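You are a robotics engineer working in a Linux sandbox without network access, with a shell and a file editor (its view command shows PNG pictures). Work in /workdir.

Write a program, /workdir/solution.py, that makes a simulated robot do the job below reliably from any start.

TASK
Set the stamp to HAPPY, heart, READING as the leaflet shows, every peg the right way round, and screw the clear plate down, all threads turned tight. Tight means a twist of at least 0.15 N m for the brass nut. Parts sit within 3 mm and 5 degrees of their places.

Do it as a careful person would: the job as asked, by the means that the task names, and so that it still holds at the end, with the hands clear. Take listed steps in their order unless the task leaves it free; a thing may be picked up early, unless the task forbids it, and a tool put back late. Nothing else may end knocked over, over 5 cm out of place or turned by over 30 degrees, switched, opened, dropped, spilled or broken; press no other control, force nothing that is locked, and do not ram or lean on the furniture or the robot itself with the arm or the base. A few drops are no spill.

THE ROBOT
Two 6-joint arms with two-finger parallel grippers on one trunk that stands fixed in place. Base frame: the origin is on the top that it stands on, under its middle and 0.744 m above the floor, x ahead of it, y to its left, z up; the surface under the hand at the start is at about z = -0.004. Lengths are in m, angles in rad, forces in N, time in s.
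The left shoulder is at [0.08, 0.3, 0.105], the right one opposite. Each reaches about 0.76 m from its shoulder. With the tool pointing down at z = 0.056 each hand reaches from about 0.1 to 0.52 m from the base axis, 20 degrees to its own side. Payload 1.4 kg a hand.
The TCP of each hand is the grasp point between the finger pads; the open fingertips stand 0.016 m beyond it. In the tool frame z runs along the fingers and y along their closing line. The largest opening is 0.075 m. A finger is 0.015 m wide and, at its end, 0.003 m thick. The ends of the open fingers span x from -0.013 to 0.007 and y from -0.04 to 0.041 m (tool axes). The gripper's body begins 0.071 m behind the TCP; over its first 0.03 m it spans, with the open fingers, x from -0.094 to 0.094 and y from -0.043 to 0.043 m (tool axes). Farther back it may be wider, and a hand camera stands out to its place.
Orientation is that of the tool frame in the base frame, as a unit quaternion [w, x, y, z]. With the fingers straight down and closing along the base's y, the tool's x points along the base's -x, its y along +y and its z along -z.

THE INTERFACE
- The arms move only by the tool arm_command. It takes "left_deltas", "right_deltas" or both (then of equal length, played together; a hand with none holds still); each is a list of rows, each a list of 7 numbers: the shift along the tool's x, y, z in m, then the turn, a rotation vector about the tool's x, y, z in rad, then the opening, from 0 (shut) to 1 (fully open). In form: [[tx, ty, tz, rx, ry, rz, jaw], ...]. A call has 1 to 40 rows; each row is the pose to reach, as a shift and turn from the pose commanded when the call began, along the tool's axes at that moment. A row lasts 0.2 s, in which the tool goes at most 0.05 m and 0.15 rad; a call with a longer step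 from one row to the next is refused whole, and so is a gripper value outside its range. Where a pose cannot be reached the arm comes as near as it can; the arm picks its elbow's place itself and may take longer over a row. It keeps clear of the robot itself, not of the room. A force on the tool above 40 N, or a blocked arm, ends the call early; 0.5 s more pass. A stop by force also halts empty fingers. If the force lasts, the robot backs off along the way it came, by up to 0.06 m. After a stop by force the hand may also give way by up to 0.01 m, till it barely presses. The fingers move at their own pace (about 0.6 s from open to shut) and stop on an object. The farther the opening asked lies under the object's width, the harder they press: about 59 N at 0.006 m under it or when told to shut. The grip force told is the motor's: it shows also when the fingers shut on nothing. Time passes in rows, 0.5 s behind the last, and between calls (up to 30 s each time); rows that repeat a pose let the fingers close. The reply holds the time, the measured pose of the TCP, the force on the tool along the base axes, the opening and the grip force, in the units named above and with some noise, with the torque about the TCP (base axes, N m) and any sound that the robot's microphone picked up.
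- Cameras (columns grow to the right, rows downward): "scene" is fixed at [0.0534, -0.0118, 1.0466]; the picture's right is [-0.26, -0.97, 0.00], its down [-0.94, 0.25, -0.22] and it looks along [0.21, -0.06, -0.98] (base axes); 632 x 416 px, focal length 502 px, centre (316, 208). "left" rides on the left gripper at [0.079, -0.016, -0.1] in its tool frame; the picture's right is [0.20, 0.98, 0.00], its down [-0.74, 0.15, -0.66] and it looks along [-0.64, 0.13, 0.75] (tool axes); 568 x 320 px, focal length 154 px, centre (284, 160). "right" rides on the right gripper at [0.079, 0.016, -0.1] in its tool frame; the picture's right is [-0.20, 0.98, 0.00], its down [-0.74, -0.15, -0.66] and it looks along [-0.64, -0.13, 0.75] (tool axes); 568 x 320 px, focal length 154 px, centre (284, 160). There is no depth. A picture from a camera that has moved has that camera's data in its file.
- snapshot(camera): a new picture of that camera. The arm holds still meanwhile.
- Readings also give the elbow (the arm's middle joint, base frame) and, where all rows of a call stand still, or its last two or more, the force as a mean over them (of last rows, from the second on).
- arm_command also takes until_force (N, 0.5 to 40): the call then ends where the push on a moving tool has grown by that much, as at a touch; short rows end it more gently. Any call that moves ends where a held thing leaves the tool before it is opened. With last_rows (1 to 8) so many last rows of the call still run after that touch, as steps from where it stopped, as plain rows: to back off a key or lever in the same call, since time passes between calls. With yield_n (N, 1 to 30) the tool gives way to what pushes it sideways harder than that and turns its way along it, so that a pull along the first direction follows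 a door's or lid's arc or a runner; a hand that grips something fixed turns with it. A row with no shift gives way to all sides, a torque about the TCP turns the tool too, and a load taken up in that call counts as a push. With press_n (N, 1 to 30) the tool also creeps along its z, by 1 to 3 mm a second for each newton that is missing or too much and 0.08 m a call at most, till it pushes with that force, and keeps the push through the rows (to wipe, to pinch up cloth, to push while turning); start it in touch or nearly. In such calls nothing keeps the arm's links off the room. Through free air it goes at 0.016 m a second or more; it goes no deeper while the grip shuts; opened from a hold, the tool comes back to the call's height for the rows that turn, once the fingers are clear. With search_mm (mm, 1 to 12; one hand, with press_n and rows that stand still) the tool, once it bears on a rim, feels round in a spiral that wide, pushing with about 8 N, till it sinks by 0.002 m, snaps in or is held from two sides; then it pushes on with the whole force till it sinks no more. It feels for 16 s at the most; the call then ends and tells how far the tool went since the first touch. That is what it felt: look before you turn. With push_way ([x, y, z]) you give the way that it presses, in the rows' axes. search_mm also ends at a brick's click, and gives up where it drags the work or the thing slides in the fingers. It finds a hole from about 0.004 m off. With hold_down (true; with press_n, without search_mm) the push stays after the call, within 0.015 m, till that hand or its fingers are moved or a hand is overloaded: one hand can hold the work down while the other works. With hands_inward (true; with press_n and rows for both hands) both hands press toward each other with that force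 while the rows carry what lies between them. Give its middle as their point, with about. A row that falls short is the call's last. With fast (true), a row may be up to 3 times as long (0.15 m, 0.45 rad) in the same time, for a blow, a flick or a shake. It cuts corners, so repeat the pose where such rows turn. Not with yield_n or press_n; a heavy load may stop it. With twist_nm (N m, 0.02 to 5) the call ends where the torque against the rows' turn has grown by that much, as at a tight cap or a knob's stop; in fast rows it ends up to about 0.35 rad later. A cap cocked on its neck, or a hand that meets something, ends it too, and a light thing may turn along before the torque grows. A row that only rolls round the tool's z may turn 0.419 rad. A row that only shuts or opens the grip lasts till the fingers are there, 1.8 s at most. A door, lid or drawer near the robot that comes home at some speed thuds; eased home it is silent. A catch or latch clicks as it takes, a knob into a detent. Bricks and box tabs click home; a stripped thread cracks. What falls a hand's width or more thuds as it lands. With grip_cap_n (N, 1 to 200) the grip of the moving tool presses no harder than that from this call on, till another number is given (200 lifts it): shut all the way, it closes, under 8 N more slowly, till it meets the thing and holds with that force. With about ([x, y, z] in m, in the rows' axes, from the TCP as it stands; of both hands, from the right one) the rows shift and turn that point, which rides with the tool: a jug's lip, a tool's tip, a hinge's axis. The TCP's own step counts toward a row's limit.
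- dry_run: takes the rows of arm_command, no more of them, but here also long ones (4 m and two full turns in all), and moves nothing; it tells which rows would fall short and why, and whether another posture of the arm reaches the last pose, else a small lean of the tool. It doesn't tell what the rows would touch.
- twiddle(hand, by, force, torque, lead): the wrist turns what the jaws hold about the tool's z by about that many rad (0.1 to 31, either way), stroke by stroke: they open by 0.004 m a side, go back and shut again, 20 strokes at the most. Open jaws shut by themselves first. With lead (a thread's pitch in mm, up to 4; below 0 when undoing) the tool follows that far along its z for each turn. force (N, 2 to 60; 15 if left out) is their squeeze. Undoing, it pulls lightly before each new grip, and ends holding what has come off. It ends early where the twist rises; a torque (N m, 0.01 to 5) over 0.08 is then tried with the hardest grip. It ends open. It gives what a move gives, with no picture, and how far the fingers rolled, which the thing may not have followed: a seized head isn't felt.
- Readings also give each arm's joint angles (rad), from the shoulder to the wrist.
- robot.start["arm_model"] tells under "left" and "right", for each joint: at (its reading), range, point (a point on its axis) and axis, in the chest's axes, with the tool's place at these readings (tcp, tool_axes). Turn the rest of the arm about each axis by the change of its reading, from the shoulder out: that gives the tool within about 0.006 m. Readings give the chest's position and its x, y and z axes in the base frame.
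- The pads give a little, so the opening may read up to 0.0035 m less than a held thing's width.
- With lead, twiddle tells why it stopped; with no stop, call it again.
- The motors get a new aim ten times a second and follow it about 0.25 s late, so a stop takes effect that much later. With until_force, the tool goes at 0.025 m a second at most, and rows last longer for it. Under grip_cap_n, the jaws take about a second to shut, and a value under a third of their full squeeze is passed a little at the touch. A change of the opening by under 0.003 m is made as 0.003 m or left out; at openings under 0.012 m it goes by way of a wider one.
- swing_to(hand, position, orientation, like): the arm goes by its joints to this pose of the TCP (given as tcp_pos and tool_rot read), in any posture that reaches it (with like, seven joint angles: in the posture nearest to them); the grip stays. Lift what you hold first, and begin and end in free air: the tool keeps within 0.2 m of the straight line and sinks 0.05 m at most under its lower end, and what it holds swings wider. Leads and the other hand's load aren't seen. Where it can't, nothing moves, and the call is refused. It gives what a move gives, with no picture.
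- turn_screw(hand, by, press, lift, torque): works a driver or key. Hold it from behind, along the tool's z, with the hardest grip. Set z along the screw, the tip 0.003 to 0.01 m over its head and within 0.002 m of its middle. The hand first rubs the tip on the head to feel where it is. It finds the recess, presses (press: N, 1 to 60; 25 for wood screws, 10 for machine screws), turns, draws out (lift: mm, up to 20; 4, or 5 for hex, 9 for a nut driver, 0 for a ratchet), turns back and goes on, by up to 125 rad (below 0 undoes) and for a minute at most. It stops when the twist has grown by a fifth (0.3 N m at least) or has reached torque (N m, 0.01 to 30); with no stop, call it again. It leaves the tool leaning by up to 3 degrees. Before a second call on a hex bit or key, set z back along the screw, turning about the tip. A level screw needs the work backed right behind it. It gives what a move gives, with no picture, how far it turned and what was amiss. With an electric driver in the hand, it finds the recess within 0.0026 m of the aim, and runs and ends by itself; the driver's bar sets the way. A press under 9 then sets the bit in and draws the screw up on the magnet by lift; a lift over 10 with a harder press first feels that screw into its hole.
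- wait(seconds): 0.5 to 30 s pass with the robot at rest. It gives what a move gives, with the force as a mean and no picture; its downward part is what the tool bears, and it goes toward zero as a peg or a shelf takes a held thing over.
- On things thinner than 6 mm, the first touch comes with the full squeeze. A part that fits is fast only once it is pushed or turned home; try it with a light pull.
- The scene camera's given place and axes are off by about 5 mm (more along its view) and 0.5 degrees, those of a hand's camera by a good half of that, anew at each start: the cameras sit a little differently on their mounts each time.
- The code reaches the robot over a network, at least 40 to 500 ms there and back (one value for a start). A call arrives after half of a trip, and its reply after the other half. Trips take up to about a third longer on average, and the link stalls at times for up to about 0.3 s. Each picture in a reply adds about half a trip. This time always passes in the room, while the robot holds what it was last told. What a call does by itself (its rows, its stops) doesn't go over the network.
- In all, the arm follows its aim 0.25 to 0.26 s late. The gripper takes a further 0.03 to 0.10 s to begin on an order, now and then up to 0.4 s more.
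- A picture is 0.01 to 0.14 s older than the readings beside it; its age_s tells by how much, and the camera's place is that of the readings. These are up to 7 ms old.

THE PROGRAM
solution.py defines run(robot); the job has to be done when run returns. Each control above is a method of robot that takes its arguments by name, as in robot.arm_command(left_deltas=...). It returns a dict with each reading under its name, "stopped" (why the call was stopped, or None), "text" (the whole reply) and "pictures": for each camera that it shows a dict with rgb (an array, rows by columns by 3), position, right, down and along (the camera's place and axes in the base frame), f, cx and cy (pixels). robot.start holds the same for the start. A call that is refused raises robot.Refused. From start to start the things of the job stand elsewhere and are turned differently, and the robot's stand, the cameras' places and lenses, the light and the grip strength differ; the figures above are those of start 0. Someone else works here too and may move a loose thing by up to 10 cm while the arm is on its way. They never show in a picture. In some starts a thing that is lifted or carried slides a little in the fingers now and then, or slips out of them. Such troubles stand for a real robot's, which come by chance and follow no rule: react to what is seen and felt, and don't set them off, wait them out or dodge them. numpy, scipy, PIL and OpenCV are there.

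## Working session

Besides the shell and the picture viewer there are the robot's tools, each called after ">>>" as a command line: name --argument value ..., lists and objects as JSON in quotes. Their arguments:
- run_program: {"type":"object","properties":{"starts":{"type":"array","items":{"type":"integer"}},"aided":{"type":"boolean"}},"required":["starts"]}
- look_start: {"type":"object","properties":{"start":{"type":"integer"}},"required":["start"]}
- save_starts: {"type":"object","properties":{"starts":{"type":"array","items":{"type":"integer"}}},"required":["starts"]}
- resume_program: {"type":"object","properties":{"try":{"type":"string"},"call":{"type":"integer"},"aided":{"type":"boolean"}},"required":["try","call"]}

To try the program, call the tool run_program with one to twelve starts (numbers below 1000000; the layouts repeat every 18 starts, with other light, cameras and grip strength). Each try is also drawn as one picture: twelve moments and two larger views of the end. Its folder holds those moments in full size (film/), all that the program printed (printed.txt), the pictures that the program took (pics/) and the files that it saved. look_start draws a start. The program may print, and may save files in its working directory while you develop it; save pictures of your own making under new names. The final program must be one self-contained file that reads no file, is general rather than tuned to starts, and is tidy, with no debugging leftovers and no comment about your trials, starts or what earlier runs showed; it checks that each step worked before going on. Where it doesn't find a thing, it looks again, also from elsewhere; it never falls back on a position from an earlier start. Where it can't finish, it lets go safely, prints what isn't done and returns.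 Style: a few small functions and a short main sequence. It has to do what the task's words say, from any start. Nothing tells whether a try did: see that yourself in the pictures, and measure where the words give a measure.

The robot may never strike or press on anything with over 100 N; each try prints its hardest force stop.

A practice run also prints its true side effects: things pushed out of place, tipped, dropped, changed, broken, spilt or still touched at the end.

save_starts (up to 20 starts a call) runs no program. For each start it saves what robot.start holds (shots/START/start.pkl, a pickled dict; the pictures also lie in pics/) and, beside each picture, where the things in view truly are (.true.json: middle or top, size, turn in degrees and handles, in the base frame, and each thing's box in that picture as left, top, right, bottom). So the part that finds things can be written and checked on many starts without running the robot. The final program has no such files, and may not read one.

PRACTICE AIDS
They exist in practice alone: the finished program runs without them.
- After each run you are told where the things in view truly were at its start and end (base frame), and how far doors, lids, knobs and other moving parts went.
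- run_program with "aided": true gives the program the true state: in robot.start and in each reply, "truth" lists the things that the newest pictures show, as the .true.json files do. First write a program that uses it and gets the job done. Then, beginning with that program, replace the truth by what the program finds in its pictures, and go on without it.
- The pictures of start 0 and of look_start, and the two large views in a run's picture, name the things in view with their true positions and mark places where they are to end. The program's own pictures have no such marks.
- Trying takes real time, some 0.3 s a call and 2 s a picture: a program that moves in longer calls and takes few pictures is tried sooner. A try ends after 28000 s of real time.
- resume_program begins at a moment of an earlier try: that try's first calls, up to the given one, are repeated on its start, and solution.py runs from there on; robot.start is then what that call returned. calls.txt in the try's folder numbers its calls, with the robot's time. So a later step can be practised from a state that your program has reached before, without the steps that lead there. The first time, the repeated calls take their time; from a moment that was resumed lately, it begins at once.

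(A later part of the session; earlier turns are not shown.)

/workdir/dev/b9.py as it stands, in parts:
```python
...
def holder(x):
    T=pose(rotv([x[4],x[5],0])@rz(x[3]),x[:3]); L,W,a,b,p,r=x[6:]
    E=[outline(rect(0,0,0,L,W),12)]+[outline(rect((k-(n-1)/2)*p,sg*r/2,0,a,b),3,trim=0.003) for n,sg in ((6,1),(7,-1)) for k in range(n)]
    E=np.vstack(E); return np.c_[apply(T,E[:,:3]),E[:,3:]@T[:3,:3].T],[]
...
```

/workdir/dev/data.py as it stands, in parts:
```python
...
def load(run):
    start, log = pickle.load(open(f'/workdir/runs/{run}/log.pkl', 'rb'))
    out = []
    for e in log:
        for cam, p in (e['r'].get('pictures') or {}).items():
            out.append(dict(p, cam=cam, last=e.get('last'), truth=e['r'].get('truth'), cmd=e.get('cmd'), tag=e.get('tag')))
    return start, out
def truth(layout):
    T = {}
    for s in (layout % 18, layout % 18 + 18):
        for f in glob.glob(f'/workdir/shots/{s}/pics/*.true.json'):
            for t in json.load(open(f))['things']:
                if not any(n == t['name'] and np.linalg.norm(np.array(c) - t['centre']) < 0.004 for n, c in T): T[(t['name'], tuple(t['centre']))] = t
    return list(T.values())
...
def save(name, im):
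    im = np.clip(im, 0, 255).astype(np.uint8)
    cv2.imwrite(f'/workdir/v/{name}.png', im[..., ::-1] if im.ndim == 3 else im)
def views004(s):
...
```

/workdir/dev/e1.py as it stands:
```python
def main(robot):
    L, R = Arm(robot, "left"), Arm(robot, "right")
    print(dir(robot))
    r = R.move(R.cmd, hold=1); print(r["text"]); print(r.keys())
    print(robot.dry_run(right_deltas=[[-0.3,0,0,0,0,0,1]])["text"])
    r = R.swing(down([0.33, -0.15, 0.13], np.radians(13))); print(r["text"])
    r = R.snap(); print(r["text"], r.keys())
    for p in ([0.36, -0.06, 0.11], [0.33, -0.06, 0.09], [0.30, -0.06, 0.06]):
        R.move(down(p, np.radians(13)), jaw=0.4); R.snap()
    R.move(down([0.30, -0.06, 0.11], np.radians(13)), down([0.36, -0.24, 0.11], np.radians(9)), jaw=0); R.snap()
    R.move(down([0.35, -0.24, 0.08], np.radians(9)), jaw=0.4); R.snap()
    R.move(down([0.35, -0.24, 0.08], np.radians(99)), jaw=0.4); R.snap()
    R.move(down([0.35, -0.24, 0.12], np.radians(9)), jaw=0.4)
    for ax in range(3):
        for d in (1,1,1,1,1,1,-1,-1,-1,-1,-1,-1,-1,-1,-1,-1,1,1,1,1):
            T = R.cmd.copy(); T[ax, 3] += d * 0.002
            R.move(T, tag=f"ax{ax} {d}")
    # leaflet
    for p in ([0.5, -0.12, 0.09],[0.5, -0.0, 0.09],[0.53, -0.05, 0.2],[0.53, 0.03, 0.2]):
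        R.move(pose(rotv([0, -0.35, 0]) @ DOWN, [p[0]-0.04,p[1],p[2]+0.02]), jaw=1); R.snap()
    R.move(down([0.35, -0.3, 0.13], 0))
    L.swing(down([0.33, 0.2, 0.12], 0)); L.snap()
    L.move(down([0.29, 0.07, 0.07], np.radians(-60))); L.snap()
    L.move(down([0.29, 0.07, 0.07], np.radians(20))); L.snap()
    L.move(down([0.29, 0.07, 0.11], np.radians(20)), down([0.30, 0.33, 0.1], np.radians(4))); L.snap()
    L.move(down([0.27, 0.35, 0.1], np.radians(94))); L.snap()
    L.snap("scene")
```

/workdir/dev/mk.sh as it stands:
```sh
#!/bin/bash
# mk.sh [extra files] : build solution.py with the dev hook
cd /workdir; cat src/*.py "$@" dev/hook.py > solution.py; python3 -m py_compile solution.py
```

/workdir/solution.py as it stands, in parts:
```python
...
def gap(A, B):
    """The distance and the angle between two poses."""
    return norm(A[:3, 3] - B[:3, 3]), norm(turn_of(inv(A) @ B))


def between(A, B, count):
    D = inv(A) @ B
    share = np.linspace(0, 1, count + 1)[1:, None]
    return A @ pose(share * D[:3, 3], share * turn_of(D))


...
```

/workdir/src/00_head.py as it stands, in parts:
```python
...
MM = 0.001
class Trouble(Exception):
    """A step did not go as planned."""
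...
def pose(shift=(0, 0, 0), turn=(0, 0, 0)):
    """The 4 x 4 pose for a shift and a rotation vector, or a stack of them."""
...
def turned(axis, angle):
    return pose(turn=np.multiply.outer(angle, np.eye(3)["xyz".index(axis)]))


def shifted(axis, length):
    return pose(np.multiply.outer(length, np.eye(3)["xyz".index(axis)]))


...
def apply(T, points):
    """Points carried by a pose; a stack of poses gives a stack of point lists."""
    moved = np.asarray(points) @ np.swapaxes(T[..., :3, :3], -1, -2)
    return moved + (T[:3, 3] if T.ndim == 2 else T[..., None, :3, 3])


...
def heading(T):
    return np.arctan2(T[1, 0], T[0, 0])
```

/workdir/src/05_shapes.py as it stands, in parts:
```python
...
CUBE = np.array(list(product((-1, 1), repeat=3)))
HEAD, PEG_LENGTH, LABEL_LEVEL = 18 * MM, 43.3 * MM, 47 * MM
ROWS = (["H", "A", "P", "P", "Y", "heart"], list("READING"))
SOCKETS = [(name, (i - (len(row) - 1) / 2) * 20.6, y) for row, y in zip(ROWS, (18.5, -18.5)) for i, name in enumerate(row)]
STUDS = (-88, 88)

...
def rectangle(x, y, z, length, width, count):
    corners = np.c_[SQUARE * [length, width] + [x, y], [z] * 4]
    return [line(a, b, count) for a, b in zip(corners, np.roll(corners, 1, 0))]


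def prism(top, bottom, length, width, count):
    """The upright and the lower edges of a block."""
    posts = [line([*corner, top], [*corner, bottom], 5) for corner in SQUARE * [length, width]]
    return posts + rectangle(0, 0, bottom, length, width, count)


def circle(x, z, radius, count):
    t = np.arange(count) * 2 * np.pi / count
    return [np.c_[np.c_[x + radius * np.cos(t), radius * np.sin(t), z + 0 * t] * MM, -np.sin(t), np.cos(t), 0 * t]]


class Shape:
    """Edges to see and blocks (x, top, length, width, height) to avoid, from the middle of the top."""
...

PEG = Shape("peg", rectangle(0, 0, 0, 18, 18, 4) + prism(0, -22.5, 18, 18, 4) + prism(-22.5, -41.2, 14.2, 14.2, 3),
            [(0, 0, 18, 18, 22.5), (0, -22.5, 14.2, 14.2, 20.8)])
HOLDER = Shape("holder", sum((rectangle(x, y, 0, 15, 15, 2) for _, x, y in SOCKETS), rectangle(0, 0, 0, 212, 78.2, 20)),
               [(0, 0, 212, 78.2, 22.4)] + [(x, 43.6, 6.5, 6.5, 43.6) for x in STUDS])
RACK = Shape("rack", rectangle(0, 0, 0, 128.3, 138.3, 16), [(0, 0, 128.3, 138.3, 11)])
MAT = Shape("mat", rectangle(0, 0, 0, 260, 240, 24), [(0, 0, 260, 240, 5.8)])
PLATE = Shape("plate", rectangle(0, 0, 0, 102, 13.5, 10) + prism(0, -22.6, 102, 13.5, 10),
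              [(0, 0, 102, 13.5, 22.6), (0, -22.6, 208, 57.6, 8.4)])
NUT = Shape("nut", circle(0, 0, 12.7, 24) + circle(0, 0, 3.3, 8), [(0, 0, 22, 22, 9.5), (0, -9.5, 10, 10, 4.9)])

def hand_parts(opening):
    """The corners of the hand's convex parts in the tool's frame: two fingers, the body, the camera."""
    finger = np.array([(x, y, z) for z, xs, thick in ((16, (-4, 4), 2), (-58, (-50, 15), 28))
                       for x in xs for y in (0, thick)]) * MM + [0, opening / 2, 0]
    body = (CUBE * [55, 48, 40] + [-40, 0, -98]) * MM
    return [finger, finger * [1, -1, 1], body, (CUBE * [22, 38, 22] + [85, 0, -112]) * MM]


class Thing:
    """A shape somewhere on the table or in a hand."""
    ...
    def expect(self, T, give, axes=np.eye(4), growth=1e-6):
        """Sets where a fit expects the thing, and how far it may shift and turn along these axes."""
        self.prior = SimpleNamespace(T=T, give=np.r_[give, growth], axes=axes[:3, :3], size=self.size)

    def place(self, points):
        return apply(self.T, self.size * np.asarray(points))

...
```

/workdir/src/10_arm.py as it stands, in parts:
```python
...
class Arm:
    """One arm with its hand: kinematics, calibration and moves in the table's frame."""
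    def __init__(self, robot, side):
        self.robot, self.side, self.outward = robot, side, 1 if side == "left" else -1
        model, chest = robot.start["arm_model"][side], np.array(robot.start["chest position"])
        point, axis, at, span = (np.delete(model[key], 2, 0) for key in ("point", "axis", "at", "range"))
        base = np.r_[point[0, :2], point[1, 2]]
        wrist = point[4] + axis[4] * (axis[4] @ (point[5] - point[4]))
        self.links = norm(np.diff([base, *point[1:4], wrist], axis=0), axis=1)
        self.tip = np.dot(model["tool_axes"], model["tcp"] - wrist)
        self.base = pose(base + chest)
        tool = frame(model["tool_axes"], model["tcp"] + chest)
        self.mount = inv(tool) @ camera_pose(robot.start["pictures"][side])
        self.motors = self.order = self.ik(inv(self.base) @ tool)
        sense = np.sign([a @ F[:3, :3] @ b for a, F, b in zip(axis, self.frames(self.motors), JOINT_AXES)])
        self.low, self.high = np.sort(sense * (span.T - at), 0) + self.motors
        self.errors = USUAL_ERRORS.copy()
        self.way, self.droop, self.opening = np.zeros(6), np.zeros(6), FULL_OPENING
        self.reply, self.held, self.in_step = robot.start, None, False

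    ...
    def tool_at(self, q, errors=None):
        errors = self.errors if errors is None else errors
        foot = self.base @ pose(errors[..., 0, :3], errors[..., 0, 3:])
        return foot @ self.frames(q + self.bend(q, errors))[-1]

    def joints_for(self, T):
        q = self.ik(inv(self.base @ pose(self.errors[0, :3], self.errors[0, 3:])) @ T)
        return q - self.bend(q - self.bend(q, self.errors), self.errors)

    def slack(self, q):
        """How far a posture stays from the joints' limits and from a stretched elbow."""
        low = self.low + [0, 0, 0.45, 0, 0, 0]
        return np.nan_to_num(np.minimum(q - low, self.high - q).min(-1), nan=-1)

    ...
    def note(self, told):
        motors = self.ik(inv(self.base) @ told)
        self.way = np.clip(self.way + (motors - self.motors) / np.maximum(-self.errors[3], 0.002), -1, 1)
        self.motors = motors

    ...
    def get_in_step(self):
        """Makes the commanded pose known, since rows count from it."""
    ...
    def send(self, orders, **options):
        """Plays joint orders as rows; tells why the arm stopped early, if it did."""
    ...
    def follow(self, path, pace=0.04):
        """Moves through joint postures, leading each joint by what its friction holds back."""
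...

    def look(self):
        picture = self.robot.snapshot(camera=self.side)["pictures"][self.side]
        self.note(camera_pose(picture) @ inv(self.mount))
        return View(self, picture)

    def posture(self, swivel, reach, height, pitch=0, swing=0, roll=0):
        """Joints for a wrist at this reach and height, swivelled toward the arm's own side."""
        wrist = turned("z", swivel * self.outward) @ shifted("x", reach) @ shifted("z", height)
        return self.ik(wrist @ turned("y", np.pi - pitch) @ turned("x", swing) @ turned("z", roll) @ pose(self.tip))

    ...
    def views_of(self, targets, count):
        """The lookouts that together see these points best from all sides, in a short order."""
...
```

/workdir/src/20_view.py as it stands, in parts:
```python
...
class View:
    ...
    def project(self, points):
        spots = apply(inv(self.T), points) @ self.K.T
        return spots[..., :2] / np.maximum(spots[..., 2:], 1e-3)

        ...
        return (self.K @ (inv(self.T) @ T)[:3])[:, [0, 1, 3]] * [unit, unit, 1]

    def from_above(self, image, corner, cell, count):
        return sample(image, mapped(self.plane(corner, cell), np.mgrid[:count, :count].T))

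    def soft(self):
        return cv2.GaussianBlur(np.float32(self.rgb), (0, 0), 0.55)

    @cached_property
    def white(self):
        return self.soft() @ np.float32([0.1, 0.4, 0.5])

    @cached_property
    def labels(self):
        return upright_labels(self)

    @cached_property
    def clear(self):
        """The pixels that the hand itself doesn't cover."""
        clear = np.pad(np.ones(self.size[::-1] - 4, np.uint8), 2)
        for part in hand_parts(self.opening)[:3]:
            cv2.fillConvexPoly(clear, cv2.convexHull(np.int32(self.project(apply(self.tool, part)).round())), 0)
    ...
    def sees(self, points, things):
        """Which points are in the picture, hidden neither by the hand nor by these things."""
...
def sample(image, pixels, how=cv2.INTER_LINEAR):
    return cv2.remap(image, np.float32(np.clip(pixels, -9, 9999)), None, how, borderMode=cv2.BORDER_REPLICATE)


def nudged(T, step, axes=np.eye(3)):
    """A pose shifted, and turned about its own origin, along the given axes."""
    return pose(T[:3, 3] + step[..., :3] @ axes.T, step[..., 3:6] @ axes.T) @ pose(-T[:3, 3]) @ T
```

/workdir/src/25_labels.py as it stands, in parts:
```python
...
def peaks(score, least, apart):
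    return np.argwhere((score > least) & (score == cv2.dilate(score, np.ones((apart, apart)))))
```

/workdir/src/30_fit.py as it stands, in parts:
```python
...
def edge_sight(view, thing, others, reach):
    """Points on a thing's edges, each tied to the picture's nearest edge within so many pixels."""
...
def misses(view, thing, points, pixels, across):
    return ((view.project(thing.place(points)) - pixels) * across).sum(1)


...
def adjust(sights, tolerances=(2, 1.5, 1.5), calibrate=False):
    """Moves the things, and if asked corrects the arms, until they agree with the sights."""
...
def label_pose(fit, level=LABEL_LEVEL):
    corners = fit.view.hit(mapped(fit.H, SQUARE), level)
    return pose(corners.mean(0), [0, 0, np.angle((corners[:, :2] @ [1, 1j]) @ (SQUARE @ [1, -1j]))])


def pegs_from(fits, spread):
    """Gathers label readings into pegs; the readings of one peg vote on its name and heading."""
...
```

```bash
cd /workdir && cat > dev/rp.py <<'EOF'
# offline replay helpers: exec after the solution source
import pickle,glob,json,sys,time,os,types
np.set_printoptions(precision=4, suppress=True, linewidth=200)
class End(BaseException): pass
class Replay:
    class Refused(Exception): pass
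    def __init__(s,run):
        s.dir=glob.glob(f'/workdir/runs/{run}')[0]
        s.start,s.log,s.keep=pickle.load(open(s.dir+'/log.pkl','rb')); s.i=0; s.stop=10**9
        files=sorted(glob.glob(s.dir+'/pics/*.png'),key=lambda f:int(os.path.basename(f).split('_')[0]))
        s.files={}; k=3
        for i,(n,kw,r) in enumerate(s.log):
            if n=='snapshot': s.files[i]=files[k]; k+=1
    def __getattr__(s,name):
        def call(**kw):
            if s.i>=min(len(s.log),s.stop): raise End
            n,k,r=s.log[s.i]; assert n==name,(s.i,n,name)
            s.i+=1
            if isinstance(r,str): raise s.Refused(r)
            if n=='snapshot': r=dict(r,pictures={c:dict(p,rgb=np.ascontiguousarray(cv2.imread(s.files[s.i-1])[...,::-1])) for c,p in r['pictures'].items()})
            return r
        return call
def all_views(run,count=10**9):
    """arms and views of a run, without running the program's logic"""
    R=Replay(run); arms={s:Arm(R,s) for s in ('left','right')}; V=[]
    while R.i<len(R.log) and len(V)<count:
        n,kw,r=R.log[R.i]
        side=kw.get('hand') or kw.get('camera') or ('left' if 'left_deltas' in kw else 'right' if 'right_deltas' in kw else None)
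        if side not in arms or isinstance(r,str): R.i+=1
        elif n=='snapshot': V.append(arms[side].look()); V[-1].call=R.i
        else: arms[side].call(n)
    return R,list(arms.values()),V
def truth(layout):
    T = {}
    for s in (layout % 18, layout % 18 + 18):
        for f in glob.glob(f'/workdir/shots/{s}/pics/*.true.json'):
            for t in json.load(open(f))['things']:
                if not any(n == t['name'] and np.linalg.norm(np.array(c) - t['centre']) < 0.004 for n, c in T): T[(t['name'], tuple(t['centre']))] = t
    return list(T.values())
def tile(ims, cols):
    ims = list(ims)
    while len(ims) % cols: ims.append(ims[0] * 0)
    return np.vstack([np.hstack(ims[i:i + cols]) for i in range(0, len(ims), cols)])
def save(name, im):
    im = np.clip(im, 0, 255).astype(np.uint8)
    cv2.imwrite(f'/workdir/v/{name}.png', im[..., ::-1] if im.ndim == 3 else im)
def crop(v,at=None,half=(60,45),s=4,things=(),text='',pts=()):
    c=np.round(v.project(at)) if at is not None and len(at)==3 else np.array(at if at is not None else (284,110))
    o=c-half; M=np.array([[s,0,-s*o[0]],[0,s,-s*o[1]]],float)
    im=cv2.warpAffine(v.rgb,M,(int(2*half[0]*s),int(2*half[1]*s)),flags=cv2.INTER_CUBIC)
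    for t in things:
        P=t.place(t.shape.edges[:,:3]); P=P[v.sees(P,things)]
        for u in (v.project(P)-o)*s: cv2.circle(im,tuple(np.int32(np.clip(u,-99,9999).round())),1,(0,255,255),-1)
    for p in pts: cv2.circle(im,tuple(np.int32(np.clip((v.project(p)-o)*s,-99,9999).round())),2,(255,0,255),-1)
    cv2.putText(im,text or str(getattr(v,'call','')),(2,12),0,0.45,(255,255,0),1)
    return im
EOF
cat > dev/env.py <<'EOF'
import os; os.environ['OMP_NUM_THREADS']=os.environ['OPENBLAS_NUM_THREADS']='1'
import glob
for _f in sorted(glob.glob('/workdir/src/*.py'))+['/workdir/dev/rp.py']: exec(compile(open(_f).read(),_f,'exec'))
EOF
cat > dev/t1.py <<'EOF'
from env import *
def calibrate(views):
    fits=[f for v in views for f in v.labels]
    for spread,tol in ((0.06,(300,100,30,10,5,3)),(0.02,(30,10,5,3,2)),(0.008,(10,5,3,2,2))):
        pegs,sights=pegs_from([f for f in fits if spread<0.05 or f.name not in ("A","P")],spread)
        for p in pegs: p.expect(p.T,[.1,.1,.004,.01,.01,1],growth=.1)
        adjust(sights,tol,True)
        m=np.concatenate([misses(*s) for s in sights]); print('  ',len(fits),len(sights),len(pegs),round(np.median(abs(m))*1.48*.35,2))
    return pegs,sights
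if __name__=='__main__':
  for s in (0,6,7,8):
    R,arms,V=all_views(f'006_start{s}'); t=time.time()
    [v.labels for v in V]; t1=time.time()
    pegs,sights=calibrate(V); print(s,t1-t,time.time()-t1)
    print(' '.join(f"{p.name}:{sum(x[1] is p and x[0].arm is arms[0] for x in sights)}+{sum(x[1] is p and x[0].arm is arms[1] for x in sights)}z{p.T[2,3]*1e3:.1f}" for p in pegs),np.median([p.size for p in pegs]),truth(s)[0]['size'][0]/.212)
    for a in arms: print((a.errors[0]*1e3).round(),np.degrees(a.errors[1]).round(1),a.errors[2].round(2),(a.errors[3]*1e3).round(1),(a.errors[4]*1e3).round(1))
EOF
cd dev; python3 t1.py
```

```text
   202 138 14 0.15
   202 166 16 0.14
   202 166 16 0.14
0 9.519362688064575 0.6850321292877197
heart:3+11z47.4 I:8+3z46.8 P:3+11z47.2 N:2+8z47.1 Y:0+10z47.6 U:2+9z47.4 O:2+10z47.2 B:6+4z46.7 A:5+4z46.7 K:6+5z47.0 R:0+11z47.3 G:7+5z46.8 D:5+3z46.8 S:0+12z47.2 P:0+7z47.0 H:1+3z47.2 1.006928713927926 1.009433962264151
[  7.  -1.  -3.   1. -10.  -0.] [-0.   0.2  0.1  2.2 -1.5  2.2] [-0.   -0.02  0.04 -0.12 -0.1  -0.02] [-2.8 -1.2 -0.4 -1.3 -2.  -1.1] [ 0.5 -4.2 -0.4 -2.  -0.   0.3]
[ -7.   1.   2.  -1. -19.   0.] [ 0.6  0.3  0.6 -2.5  0.5  1.4] [-0.   -0.03  0.03 -0.1  -0.12  0.03] [-2.4 -0.8 -0.3 -0.6 -2.2 -1. ] [-3.3  1.8  2.1 -0.4 -1.9 -0.6]
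   219 128 15 0.16
   219 157 17 0.14
   219 155 16 0.14
6 9.019628047943115 0.6563630104064941
I:16+6z47.1 A:14+4z47.0 K:12+8z47.3 A:9+6z47.1 B:8+5z47.1 D:9+3z47.1 G:5+6z47.1 Y:0+8z48.0 H:10+1z47.3 P:0+4z47.6 U:0+5z47.8 P:0+3z47.4 S:0+5z47.8 R:0+4z47.6 B:2+0z43.8 heart:0+2z45.3 0.9835526771591414 0.9858490566037735
[ 1.  1.  3. -1. -6.  0.] [ 0.2 -0.2  0.2  0.1  0.5 -1.2] [ 0.   -0.02  0.02 -0.09 -0.09  0.02] [-3.1 -1.  -0.8 -0.5 -1.6 -1.1] [ 0.3  1.3 -6.   7.3 -2.  -1.9]
[ -1.  -1.   3.  -2. -20.  -0.] [-0.1  0.3  0.6 -0.5 -0.5 -0. ] [ 0.   -0.03  0.04 -0.11 -0.1   0.01] [-2.9 -0.3  0.3 -0.4 -1.4 -1.2] [-1.7  1.6  2.3  4.8 -4.7 -3.6]
   198 133 13 0.14
   198 171 15 0.13
   198 173 16 0.13
7 8.888867378234863 0.7111670970916748
heart:0+10z48.7 I:10+5z42.1 Y:6+9z42.4 B:9+2z47.9 P:3+8z48.4 K:9+3z48.0 U:3+10z48.5 A:11+1z48.0 A:8+1z48.0 G:9+5z48.0 D:9+0z48.0 O:0+9z48.6 R:4+8z42.3 S:0+12z48.7 P:0+7z48.5 A:2+0z45.0 0.946377296875216 0.9433962264150945
[ -2.   3.   6.   4. -14.  -0.] [-0.1 -0.1  0.9  2.1  1.5 -1.5] [ 0.   -0.02  0.04 -0.11 -0.12 -0.  ] [-2.5 -0.8 -0.5 -1.3 -1.3 -0.7] [-2.5  0.8 -1.2  2.3  0.1  0.5]
[ 2. -3.  8. -1. -5. -0.] [-0.  -0.2  0.5  4.4  0.6  2.6] [ 0.   -0.01  0.01 -0.14 -0.16  0.02] [-3.2 -0.8 -0.6 -0.5 -1.7 -0.4] [-1.8  1.   3.5  6.1  2.1  2.8]
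   228 173 14 0.12
   228 215 17 0.11
   228 214 17 0.11
8 9.5453040599823 0.8428528308868408
heart:4+9z47.9 Y:8+10z41.8 I:10+1z47.2 P:3+10z47.6 P:5+8z47.6 U:6+8z47.7 O:2+9z47.6 K:12+4z47.2 E:11+4z46.9 A:11+1z46.8 N:2+9z47.4 B:9+2z46.9 D:8+3z46.8 R:4+9z47.7 S:3+13z47.7 A:6+0z46.6 H:9+1z47.2 0.9803184323484967 0.9811320754716981
[ 5. -1.  4.  3. -7.  0.] [ 0.3 -0.3  0.4  1.6  0.9  5.8] [ 0.   -0.02  0.02 -0.09 -0.12 -0.  ] [-3.3 -0.8 -0.4 -0.6 -1.6 -0.9] [-0.9 -0.7 -3.7 -1.   1.5  2.6]
[ -5.   1.   6.  -2. -12.   0.] [ 0.1  0.1 -0.1 -0.3  0.6  1.8] [ 0.   -0.02  0.   -0.08 -0.14 -0.  ] [-3.4 -0.7 -0.6 -1.  -1.4 -0.5] [ 0.2 -1.1 -1.1  4.2 -1.7 -1.3]
```

```bash
cd /workdir && cat > src/35_search.py <<'EOF'
# ---------------------------------------------------------------- searching for shapes

def edge_field(image):
    """Each pixel's edge direction, by its doubled angle; all clear edges count alike."""
    gx, gy = (cv2.Sobel(image, cv2.CV_32F, *order, scale=0.125) for order in ((1, 0), (0, 1)))
    xx, xy, yy = (cv2.transform(a * b, np.ones((1, 3))) for a, b in ((gx, gx), (gx, gy), (gy, gy)))
    return np.dstack([yy - xx, -2 * xy]) / (xx + yy + 40)[..., None]


def doubled(directions):
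    x, y = directions[..., 0], directions[..., 1]
    return np.stack([x * x - y * y, 2 * x * y], -1) / (x * x + y * y + 1e-18)[..., None]


class EdgeMap:
    """The edges on which many views agree, at any level over a part of the table."""

    CELL = 1.25 * MM

    def __init__(self, views, low, high):
        self.low, self.size = np.array(low[:2]), np.int32(np.subtract(high, low)[:2] / self.CELL)
        self.layers = []
        spots = (np.mgrid[:440, :440].T - 220) * self.CELL
        for view in views:
            corner, height = pose([*view.T[:2, 3] + spots[0, 0], 0.02]), view.T[2, 3] - 0.02
            weight = view.from_above(np.uint8(view.clear), corner, self.CELL, 440)
            weight = np.float32(weight * height / (height ** 2 + (spots ** 2).sum(2)) ** 2)[..., None]
            field = edge_field(view.from_above(view.soft(), corner, self.CELL, 440))
            self.layers.append((view.T[:3, 3], np.dstack([field * weight, weight])))

    def at(self, level):
        total = np.zeros((*self.size[::-1], 3), np.float32)
        for eye, layer in self.layers:
            scale = (eye[2] - level) / (eye[2] - 0.02)
            total += cv2.warpAffine(layer, np.c_[scale * np.eye(2), (eye[:2] - self.low) / self.CELL - 220 * scale], self.size)
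        return total[..., :2] / (total[..., 2:] + 40)

    def find(self, shape, size, rest, count, half_turns=1):
        """The likeliest poses of a shape that rests as given, at any place and heading."""
        points, along = apply(rest, size * shape.edges[:, :3]), shape.edges[:, 3:] @ rest[:3, :3].T
        top = (points[:, 2] > points[:, 2].max() - 2.5 * MM) & (abs(along[:, 2]) < 0.5)
        points, along, radius = points[top], along[top], norm(points[:, :2], axis=1).max()
        shrink = 2 if radius > 0.08 else 1
        field = cv2.resize(self.at(points[:, 2].mean()), None, fx=1 / shrink, fy=1 / shrink, interpolation=cv2.INTER_AREA)
        cell = self.CELL * shrink
        rim, angles = int(radius / cell) + 2, np.arange(0, half_turns * np.pi, 1.5 * cell / radius)
        padded = [np.pad(part, rim) for part in cv2.split(field)]
        (rows, columns), best, which = field.shape[:2], np.float32(0), 0
        for angle in angles:
            score, T = np.zeros((rows, columns), np.float32), turned("z", angle)
            for (x, y, _), weights in zip(np.int32(apply(T, points) / cell + rim + 0.5), doubled(apply(T, along))):
                for part, weight in zip(padded, weights):
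                    cv2.scaleAdd(part[y:y + rows, x:x + columns], weight / len(points), score, score)
            best, which = np.maximum(score, best), np.where(score > best, angle, which)
        found = sorted(peaks(best, 0.1, 11), key=lambda at: -best[tuple(at)])[:count]
        return [(best[y, x], pose([*(np.array([x, y]) + 0.5) * cell - self.CELL / 2 + self.low, 0], [0, 0, which[y, x]]) @ rest) for y, x in found]


EOF
cat > dev/t2.py <<'EOF'
from t1 import *
ims=[]
for s in (0,6,7,8):
    R,arms,V=all_views(f'006_start{s}')
    pegs,sights=calibrate(V); k=np.median([p.size for p in pegs]); t=time.time()
    for a in arms: a.robot=None
    pickle.dump((arms,V,pegs,sights),open(f'/tmp/c{s}.pkl','wb'))
    P=np.array([p.T[:3,3] for p in pegs]); E=EdgeMap(V,[0.05,P[:,1].min()-.2],[.62,P[:,1].max()+.2]); z0=np.median(P[:,2])-.049*k
    print(s,time.time()-t)
    for sh,rest,n,h in ((HOLDER,shifted('z',z0+.0224*k),2,2),(RACK,shifted('z',z0+.0168*k),4,1),(MAT,shifted('z',z0+.0058*k),4,1),(PLATE,shifted('z',z0+.049*k),3,1),(NUT,shifted('z',z0+.02*k),4,.01),(PEG,pose([.02,0,z0+.009*k],[0,np.pi/2,0]),6,2)):
        t=time.time(); print(sh.name,[(round(float(a),2),*(T[:2,3]*1e3).astype(int).tolist()) for a,T in E.find(sh,k,rest,n,h)],round(time.time()-t,1))
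    if s in (6,8):
        for z in (.0058,.018): ims.append(cv2.resize(np.rot90(norm(E.at(z0+z*k),axis=2).T,2)*280,(900,440)))
save('a',tile(ims,2))
EOF
cd dev; python3 t2.py | grep -v '^  '
```

```text
0 0.6419830322265625
holder [(0.64, 288, -57), (0.26, 295, -94)] 0.8
rack [(0.63, 270, 210), (0.6, 353, -237), (0.34, 268, 242), (0.3, 238, 207)] 0.2
mat [(0.4, 273, 252), (0.38, 365, -284), (0.25, 225, 247), (0.24, 358, 27)] 0.4
plate [(0.62, 266, 334), (0.52, 308, -244), (0.41, 268, 208)] 0.4
nut [(0.62, 470, -195), (0.3, 247, 52), (0.3, 300, -431), (0.29, 295, 79)] 0.1
peg [(0.65, 238, 57), (0.61, 296, 68), (0.46, 225, 216), (0.44, 222, 238), (0.43, 252, 263), (0.42, 257, 47)] 0.3
6 0.7111146450042725
holder [(0.6, 393, -293), (0.5, 375, -285)] 0.8
rack [(0.62, 433, -543), (0.61, 333, -83), (0.36, 385, -73), (0.35, 303, -90)] 0.2
mat [(0.52, 328, -35), (0.37, 448, -580), (0.29, 383, -23), (0.26, 340, -105)] 0.4
plate [(0.58, 312, 37), (0.49, 335, -83), (0.47, 376, -75)] 0.4
nut [(0.7, 356, -650), (0.51, 537, -513), (0.3, 401, -275), (0.3, 420, -283)] 0.1
peg [(0.67, 268, -583), (0.57, 354, -213), (0.53, 442, -404), (0.49, 392, -561), (0.46, 397, -584), (0.43, 287, -83)] 0.3
7 0.7513713836669922
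holder [(0.59, 325, -45), (0.39, 353, -40)] 0.8
rack [(0.68, 330, -278), (0.63, 270, 184), (0.34, 300, -283), (0.33, 383, -268)] 0.2
mat [(0.46, 270, 231), (0.45, 343, -323), (0.27, 333, -223), (0.25, 318, -225)] 0.4
plate [(0.7, 262, 303), (0.48, 313, 190), (0.47, 270, 185)] 0.4
nut [(0.72, 301, -413), (0.42, 227, -417), (0.25, 328, -61), (0.25, 348, -61)] 0.1
peg [(0.5, 227, 189), (0.49, 403, -135), (0.49, 323, 52), (0.48, 295, -314), (0.48, 290, -293), (0.44, 93, 184)] 0.3
8 0.7656028270721436
holder [(0.63, 383, 51), (0.26, 380, 88)] 0.9
rack [(0.67, 298, -228), (0.63, 393, 223), (0.37, 363, 233), (0.35, 443, 211)] 0.2
mat [(0.48, 288, -276), (0.44, 408, 263), (0.27, 393, -58), (0.26, 460, 248)] 0.4
plate [(0.47, 295, -227), (0.44, 432, 212), (0.43, 487, 351)] 0.4
nut [(0.72, 323, -338), (0.68, 382, -332), (0.25, 342, 69), (0.25, 416, 32)] 0.1
peg [(0.68, 385, 100), (0.48, 250, -223), (0.48, 352, 246), (0.46, 244, -244), (0.45, 360, 266), (0.42, 408, 165)] 0.3
```

View /workdir/v/a.png

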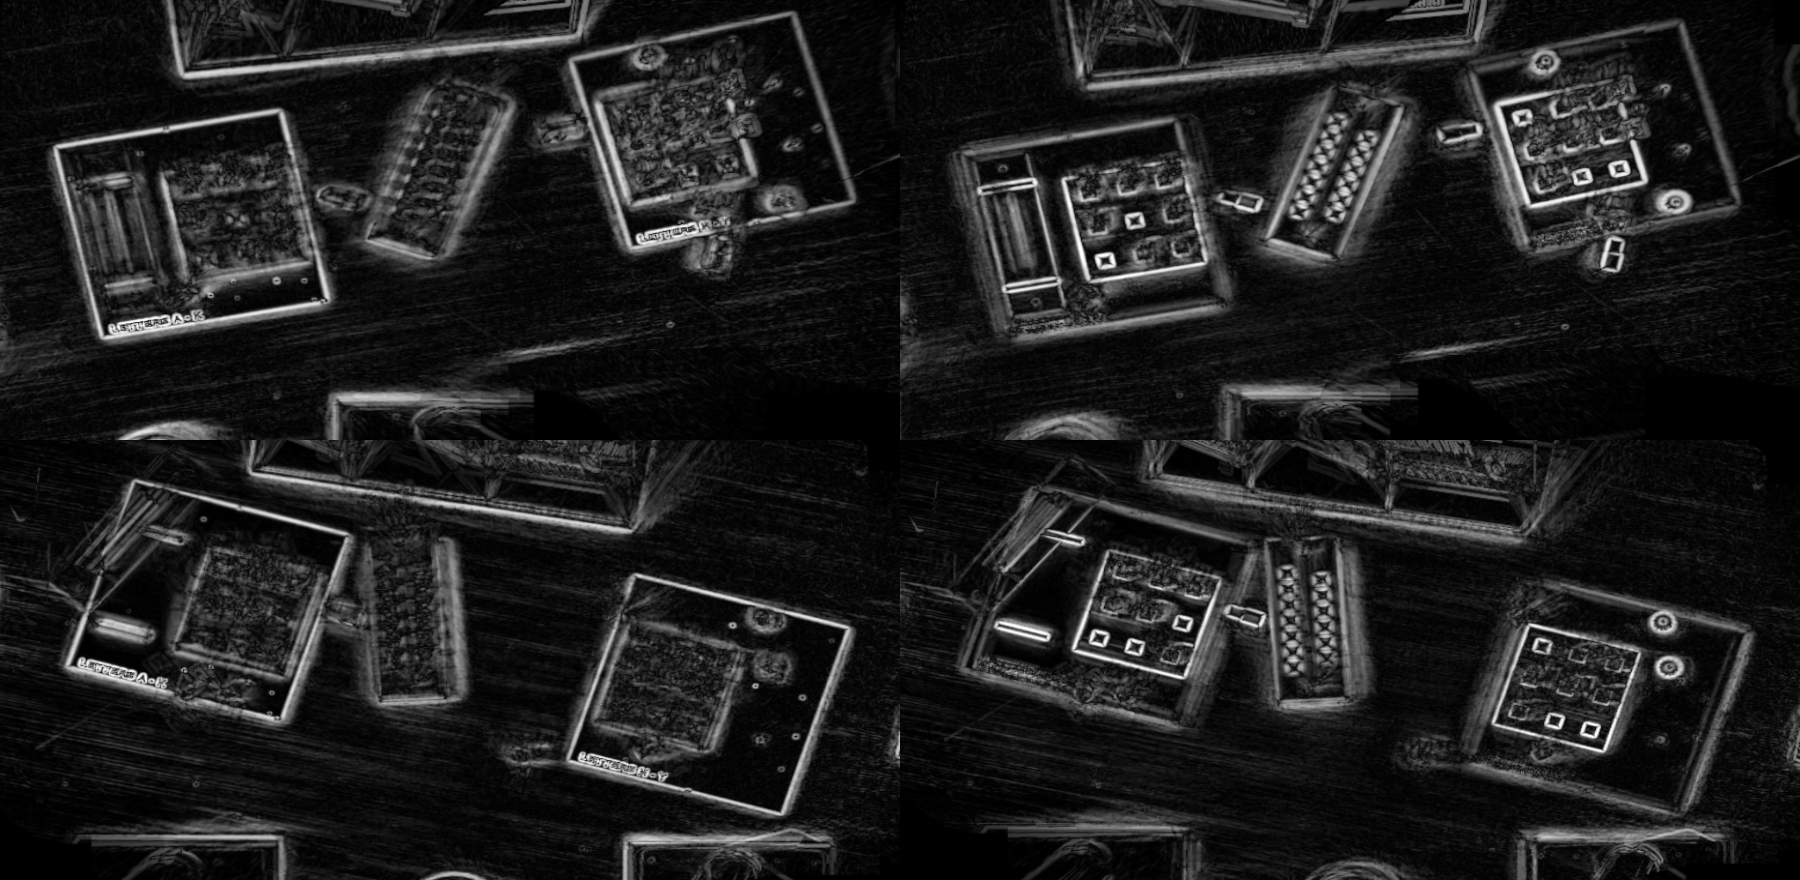

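```bash
cd /workdir && cat >> src/35_search.py <<'EOF'
def best_views(thing, views, count=12):
    """The views that show most of a thing from nearest."""
    points = thing.place(thing.shape.edges[::3, :3])
    worth = [(sample(np.uint8(view.clear), view.project(points)[None]) / norm(points - view.T[:3, 3], axis=1) ** 2).mean()
             for view in views]
    return [views[i] for i in np.argsort(worth)[::-1][:count] if worth[i] > 0.2 * max(worth)]


def agreement(thing, views, others, poses=None, blur=0):
    """How well the pictures' edges follow a thing's visible edges (up to 1), for each of some poses."""
    poses = thing.T[None] if poses is None else poses
    total, count = np.zeros(len(poses)), 0.1 * len(views) * len(thing.shape.edges) + 1
    for view in views:
        edges = thing.shape.edges[view.sees(thing.place(thing.shape.edges[:, :3]), [thing, *others])]
        if len(edges):
            pixels, ahead = (view.project(apply(poses, thing.size * edges[:, :3] + k * edges[:, 3:])) for k in (0, 1e-4))
            field = cv2.GaussianBlur(view.field, (0, 0), blur) if blur > 0.5 else view.field
            total += (sample(field, pixels) * doubled(ahead - pixels)).sum((1, 2))
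            count += len(edges)
    return total / count


def search(thing, views, others, rounds=8):
    """Tries many poses round the expected one, in ever narrower spreads, and keeps the best."""
    dice, prior = np.random.default_rng(0), thing.prior
    steps = dice.normal(size=(600, 6)) * prior.give[:6]
    for left_to_go in range(rounds - 1, -1, -1):
        score = agreement(thing, views, others, nudged(prior.T, steps, prior.axes), 1.5 * left_to_go / rounds)
        best = steps[np.argsort(0.003 * ((steps / prior.give[:6]) ** 2).sum(1) - score)[:25]]
        thing.T = nudged(prior.T, best[0], prior.axes)
        steps = np.vstack([best, dice.choice(best, 175) + 0.5 * best.std(0) * dice.normal(size=(175, 6))])


def refine(thing, views, others, reaches=(2, 1.5, 1.5), sights=()):
    """Fits a thing to the edges near it and tells how well it then agrees with them."""
    for reach in reaches:
        adjust([*sights, *(edge_sight(view, thing, others, reach) for view in views)])
    return agreement(thing, views, others)[0]


EOF
python3 - <<'EOF'
s=open('src/20_view.py').read()
s=s.replace('''    @cached_property
    def labels''','''    @cached_property
    def field(self):
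        return edge_field(self.soft())

    @cached_property
    def labels''')
open('src/20_view.py','w').write(s)
EOF
cat > src/40_table.py <<'EOF'
# ---------------------------------------------------------------- mapping the table

FLAT = [0.02, 0.02, 0.0007, 0.002, 0.002, 0.1]


def grid(xs, ys, z):
    return np.array(list(product(xs, ys, [z])))


def levelled(T, level):
    return pose([*T[:2, 3], level], [0, 0, heading(T)])


def film(arm, targets, count):
    views = []
    for q in arm.views_of(targets, count):
        arm.follow([q])
        views.append(arm.look())
    return views


def work_area(views):
    """Points all over the mats and round them, judged by where the two racks' letters are."""
    spots = [[label_pose(fit)[:3, 3] for view in views for fit in view.labels if (fit.name < "L") == first]
             for first in (True, False)]
    if not all(spots):
        return grid(np.linspace(0.1, 0.55, 9), np.linspace(-0.7, 0.7, 25), 0.025)
    left, right = (np.median(side, 0) * [1, 1, 0] for side in spots)
    (x, y, _), half = left - right, norm(left - right) / 2 + 0.2
    return apply(pose((left + right) / 2, [0, 0, np.arctan2(-x, y)]),
                 grid(np.linspace(-0.19, 0.19, 8), np.linspace(-half, half, 17), 0.025))


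def calibrate_on_labels(views):
    fits = [fit for view in views for fit in view.labels]
    single = [fit for fit in fits if fit.name not in ("A", "P")]
    for some, spread, tolerances in (single, 0.06, (300, 100, 30)), (fits, 0.02, (30,)), (fits, 0.008, ()):
        pegs, sights = pegs_from(some, spread)
        for peg in pegs:
            peg.expect(peg.T, [0.1, 0.1, 0.004, 0.02, 0.02, 1], growth=0.1)
        adjust(sights, tolerances + (10, 5, 3, 2), calibrate=True)
    if len(pegs) < 5:
        raise Trouble("too few labels were seen")
    return pegs, sights


def calibrate(views, area):
    """Corrects both arms' errors so that the table is the level 0; gives the holder and the racks."""
    pegs, sights = calibrate_on_labels(views)
    size = np.median([peg.size for peg in pegs])
    edges, fixtures = EdgeMap(views, area.min(0), area.max(0)), []
    for shape, level, count, half_turns in (HOLDER, HOLDER_TOP, 1, 2), (RACK, RACK_TOP, 2, 1):
        for _, T in edges.find(shape, size, shifted("z", LABEL_LEVEL + (level - 0.0485) * size), count, half_turns):
            fixtures.append(Thing(shape, T, size))
            fixtures[-1].expect(levelled(T, level * size), FLAT, growth=0.03)
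    for peg in pegs:
        peg.expect(peg.T, [0.1, 0.1, 0.1, 0.02, 0.02, 1], growth=0.1)
    for reach in 3, 2, 1.5:
        outlines = [edge_sight(view, thing, pegs, reach) for thing in fixtures for view in best_views(thing, views, 24)]
        adjust(sights + outlines, (3, 2), calibrate=True)
    return fixtures, pegs


EOF
sed -i 's/^HEAD, PEG_LENGTH, LABEL_LEVEL = .*/&\nMAT_TOP, RACK_TOP, HOLDER_TOP = 5.8 * MM, 16.8 * MM, 22.4 * MM/' src/05_shapes.py
cat > dev/t2.py <<'EOF'
from env import *
from scipy.optimize import least_squares
def dims(th,gen,x,V,others,reaches=(4,3,2,1.5,1.5),tilt=1e-4):
    x=np.r_[np.zeros(6),x].astype(float); T0=th.T; W=best_views(th,V,14)
    def setx(x): th.T=nudged(T0,x[:6]*[1e-3,1e-3,1e-3,tilt,tilt,.01]); th.shape=gen(*x[6:])
    x0=x.copy()
    for reach in reaches:
        setx(x); S=[s for s in (edge_sight(v,th,others,reach) for v in W) if s]
        idx=[[np.argmin(norm(th.shape.edges[:,:3]-p,axis=1)) for p in s[2]] for s in S]
        def res(x):
            setx(x); return np.concatenate([misses(s[0],th,th.shape.edges[i,:3],s[3],s[4]) for s,i in zip(S,idx)]+[(x-x0)/8])
        x=least_squares(res,x,loss='cauchy',max_nfev=8).x
    setx(x); return x[6:].round(2),round(th.T[2,3]/th.size*1e3,2),agreement(th,W,others).round(2)
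if __name__=='__main__':
  for s in (0,6,7,8):
    R,arms,V=all_views(f'006_start{s}'); area=work_area(V)
    (holder,*racks),pegs=calibrate(V,area); k=holder.size
    for a in arms: a.robot=None
    pickle.dump((arms,V,pegs,holder,racks,area),open(f'/tmp/c{s}.pkl','wb'))
    print('==',s,k,[r.size/k for r in racks],[t.T[2,3]/k*1e3 for t in [holder]+racks],np.round([p.T[2,3]/k*1e3 for p in pegs],1))
    E=EdgeMap(V,area.min(0)-.05,area.max(0)+.1); O=pegs+racks+[holder]
    print('holder',dims(holder,lambda L,W,a,b,p,r:Shape('',sum((rectangle(x*p/20.6,y*r/37,0,a,b,2) for _,x,y in SOCKETS),rectangle(0,0,0,L,W,20)),[(0,0,L,W,22)]),[212,78,15,15,20.6,37],V,pegs,(2,1.5)))
    for _,T in E.find(MAT,k,shifted('z',MAT_TOP*k),2):
        m=Thing(MAT,T,k); print('mat',dims(m,lambda a,b:Shape('',rectangle(0,0,0,a,b,24),[(0,0,a,b,5)]),[260,240],V,O,(12,8,5,3,2,1.5)))
    RAIL=Shape('',rectangle(0,0,0,58,8,8),[(0,0,58,8,12)])
    for sc,T in E.find(RAIL,k,shifted('z',.0178*k),2):
        m=Thing(RAIL,T,k); print('rail',round(sc,2),dims(m,lambda a,b:Shape('',rectangle(0,0,0,a,b,8),[(0,0,a,b,12)]),[58,8],V,O))
    for sc,T in E.find(PLATE,k,shifted('z',.049*k),1 if s!=8 else 0):
        m=Thing(PLATE,T,k); print('bar',dims(m,lambda a,b,h:Shape('',rectangle(0,0,0,a,b,10)+prism(0,-h,a,b,10),[(0,0,a,b,h)]),[102,13.5,22.6],V,O))
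        m.T=m.T@shifted('z',-.028); print('plate',dims(m,lambda a,b,x,r:Shape('',rectangle(0,0,0,a,b,14)+circle(x,0,r,10)+circle(-x,0,r,10),[(0,28,102,14,25)]),[208,57.6,88,4],V,O))
    for sc,T in E.find(NUT,k,shifted('z',.02*k),1,.01):
        m=Thing(NUT,T,k); print('nut',dims(m,lambda a,b:Shape('',circle(0,0,a/2,24)+circle(0,0,b/2,8),[(0,0,9,9,9)]),[25,7],V,O,(2,1.5,1.5)))
EOF
cd dev; python3 t2.py | sed 's/np.float64//g; s/array//g'
```

```text
== 0 1.0069931629948838 [(0.998210586195465), (0.9982798332232677)] [(21.968012435425646), (17.294670874723717), (16.753773515643914)] [48.7 49.1 48.7 48.7 48.9 48.8 48.7 49.  49.  49.2 48.7 49.1 49.  48.7 48.7 49.4]
holder (([212.02,  78.37,  14.65,  14.51,  20.6 ,  37.09]), (21.99), ([0.71]))
mat (([256.63, 245.81]), (5.39), ([0.64]))
mat (([256.58, 238.06]), (5.05), ([0.52]))
rail 0.61 (([59.53,  7.91]), (17.82), ([0.64]))
rail 0.52 (([59.97,  7.88]), (17.4), ([0.52]))
bar (([101.24,  13.31,  21.84]), (47.58), ([0.57]))
plate (([208.5 ,  58.36,  88.6 ,   3.26]), (19.67), ([0.37]))
nut (([24.8 ,  5.45]), (18.97), ([0.56]))
== 6 0.9875692753952957 [(1.001879502748319), (0.9998503628472419)] [(21.961506831352626), (17.054798988612422), (16.76570491157476)] [48.8 48.9 49.  48.9 48.9 48.9 48.8 49.2 48.9 49.2 49.3 48.9 49.2 49.  45.2 48.3]
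holder (([212.04,  78.45,  13.9 ,  14.09,  20.58,  37.02]), (22.01), ([0.74]))
mat (([256.19, 233.91]), (5.09), ([0.62]))
mat (([256.83, 246.55]), (4.76), ([0.66]))
rail 0.64 (([59.56,  8.1 ]), (17.79), ([0.71]))
rail 0.59 (([59.7 ,  8.06]), (17.69), ([0.65]))
bar (([100.79,  13.06,  22.  ]), (47.7), ([0.57]))
plate (([208.88,  58.56,  88.66,   2.94]), (22.48), ([0.41]))
nut (([24.47,  5.57]), (19.95), ([0.67]))
== 7 0.9421975942420274 [(0.997765943273941), (0.9984636261265261)] [(22.195980060037613), (17.08149353440118), (16.9519105238765)] [49.1 42.8 43.  49.  49.2 49.  49.2 49.1 49.1 49.1 49.  49.2 42.8 49.1 49.  45.9]
holder (([211.9 ,  78.31,  14.86,  14.78,  20.6 ,  37.04]), (22.18), ([0.75]))
mat (([257.71, 247.42]), (4.52), ([0.72]))
mat (([257.36, 247.18]), (5.09), ([0.7]))
rail 0.62 (([59.6 ,  7.82]), (17.83), ([0.6]))
rail 0.58 (([59.78,  7.9 ]), (17.68), ([0.62]))
bar (([100.91,  13.03,  22.35]), (47.96), ([0.6]))
plate (([207.66,  58.1 ,  88.45,   3.35]), (20.99), ([0.35]))
nut (([24.27,  6.  ]), (19.29), ([0.6]))
== 8 0.9790784816836708 [(0.9964906678400335), (0.9971908954354082)] [(22.176933464381296), (16.886931494584804), (16.989422129528528)] [49.  42.9 49.1 49.  49.  49.  49.  49.1 49.  49.  49.  49.  49.1 48.9 48.9 48.9 49.2]
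holder (([211.95,  78.19,  15.1 ,  15.09,  20.59,  37.05]), (22.17), ([0.75]))
mat (([258.33, 248.1 ]), (4.14), ([0.65]))
mat (([257.29, 233.48]), (4.98), ([0.64]))
rail 0.66 (([59.36,  7.9 ]), (17.89), ([0.74]))
rail 0.5 (([60.34, 10.26]), (17.14), ([0.54]))
nut (([24.51,  5.9 ]), (19.26), ([0.66]))
```

```bash
cd /workdir && python3 - <<'EOF'
s=open('src/05_shapes.py').read()
s=s.replace("43.3 * MM, 47 * MM","43 * MM, 47 * MM").replace("5.8 * MM, 16.8 * MM, 22.4 * MM","6 * MM, 17 * MM, 22 * MM").replace("STUDS = (-88, 88)","STUDS = (-88.5, 88.5)")
a=s.index("PEG = Shape"); b=s.index("def hand_parts")
s=s[:a]+'''PEG = Shape("peg", rectangle(0, 0, 0, 18, 18, 4) + prism(0, -22, 18, 18, 4) + prism(-22, -41, 14.2, 14.2, 3),
            [(0, 0, 18, 18, 22), (0, -22, 14.2, 14.2, 21)])
HOLDER = Shape("holder", sum((rectangle(x, y, 0, 14.8, 14.8, 2) for _, x, y in SOCKETS), rectangle(0, 0, 0, 212, 78.2, 20)),
               [(0, 0, 212, 78, 22)] + [(x, 44, 6, 6, 44) for x in STUDS])
RACK = Shape("rack", rectangle(0, 0, 0, 128, 138, 16), [(0, 0, 128, 138, 11)])
MAT = Shape("mat", rectangle(0, 0, -1, 257, 247, 24), [(0, 0, 257, 247, 6)])
RAIL = Shape("rail", rectangle(0, 0, 0, 60, 8, 8), [(0, 0, 60, 8, 12)])
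PLATE = Shape("plate", rectangle(0, 0, 0, 101, 13, 10) + prism(0, -22, 101, 13, 10),
              [(0, 0, 101, 13, 22), (0, -22, 208, 58, 8)])
NUT = Shape("nut", circle(0, 0, 12.3, 24) + circle(0, 0, 3, 8), [(0, 0, 22, 22, 9), (0, -9, 10, 10, 5)])


'''+s[b:]
open('src/05_shapes.py','w').write(s)
s=open('src/10_arm.py').read()
s=s.replace('''    def look(self):''','''    def line_to(self, T):
        distance, angle = gap(self.tool, T)
        return self.joints_for(between(self.tool, T, int(max(distance / 0.012, angle / 0.12)) + 1))

    def look(self):''')
open('src/10_arm.py','w').write(s)
EOF
cat > dev/x0.py <<'EOF'
DOWN=turned("y",np.pi)
def survey(robot):
    arms=[Arm(robot,s) for s in ("left","right")]
    for a in arms: a.get_in_step(); a.follow([a.parked])
    views=[]
    for n in (7,20):
        area=work_area(views)
        for a in arms: views+=film(a,area,n); a.follow([a.parked])
    (holder,*racks),pegs=calibrate(views,area)
    for p in pegs: p.size=holder.size
    return arms,views,holder,racks,pegs,area
def jaw(a,w,**k):
    a.opening=w; a.send([a.order]*2,**k); note('jaw',w,a.width,a.reply[a.side+'_grasp_force'],a.reply['stopped'])
EOF
cat > dev/x1.py <<'EOF'
def run(robot):
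    (L,R),views,holder,racks,pegs,area=survey(robot)
    # small steps
    L.follow([L.posture(-.6,.36,.17,.1,0,.5)])
    KEEP['steps']=S=[]
    for d in [.03]+[.0015]*8+[-.003]*6+[-.0015]*10+[.003]*6+[.0015]*8+[0,0]:
        L.send([L.order+d]*2); S.append((L.order.copy(),L.motors.copy(),L.reply['left_joint angles']))
    # hand pictures
    jaw(L,.02)
    for yaw in (0,np.radians(50),-np.pi/2,np.radians(-150)):
        L.follow([L.joints_for(pose([.27,.08,.12],[0,0,yaw])@DOWN)])
        for sw,re,h,pi,ro,sg in ((-.8,.17,.2,1.25,0,0),(-1.2,.16,.16,1.5,0,0),(-.5,.3,.14,1.1,-1.2,.9)):
            R.follow([R.posture(sw,re,h,pi,sg*-1,ro)]); R.look()
        R.follow([R.posture(-.3,.2,.2,1.2)])
    L.follow([L.parked])
EOF
dev/mk.sh dev/x0.py dev/x1.py; cat > dev/t0.py <<'EOF'
import pickle,types,time
exec(open('solution.py').read())
r=types.SimpleNamespace(start=pickle.load(open('shots/0/start.pkl','rb')))
R=Arm(r,'right')
for sw,re,h,pi,ro,sg in ((-.8,.17,.2,1.25,0,0),(-1.2,.16,.16,1.5,0,0),(-.5,.3,.14,1.1,-1.2,.9),(-.5,.3,.14,1.1,0,.9),(-.5,.3,.14,1.1,.6,.9)):
    q=R.posture(sw,re,h,pi,-sg,ro); T=R.tool_at(q); C=T@R.mount; p=apply(inv(C),[.27,.08,.15]); print(R.slack(q),T[:3,3],C[:3,3],p,p[:2]/p[2]*154+[284,160],apply(T,np.vstack(hand_parts(.075)))[:,2].min())
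EOF
python3 dev/t0.py
```

```text
0.6263122249523416 [ 0.2772 -0.0751  0.2163] [ 0.1822 -0.1504  0.1746] [ 0.1058 -0.1239  0.1866] [371.3347  57.7698] 0.14333247140380423
0.37537740148316034 [0.1758 0.001  0.2133] [ 0.123  -0.0927  0.1437] [-0.0682 -0.1116  0.1854] [227.3187  67.3452] 0.11345965238560002
0.6359137714343905 [ 0.3724 -0.0097  0.1741] [ 0.4046 -0.1293  0.1413] [ 0.0922 -0.0106  0.2311] [345.429  152.9232] 0.10366382260899142
0.6359137714343905 [ 0.3244 -0.007   0.1644] [ 0.2676 -0.1165  0.1296] [ 0.0591 -0.0797  0.1709] [337.2313  88.1281] 0.08153193133881795
0.6359137714343909 [0.305  0.0001 0.1801] [ 0.2196 -0.0955  0.1797] [ 0.0104 -0.092   0.1602] [294.0198  71.5879] 0.1182251578264003
```

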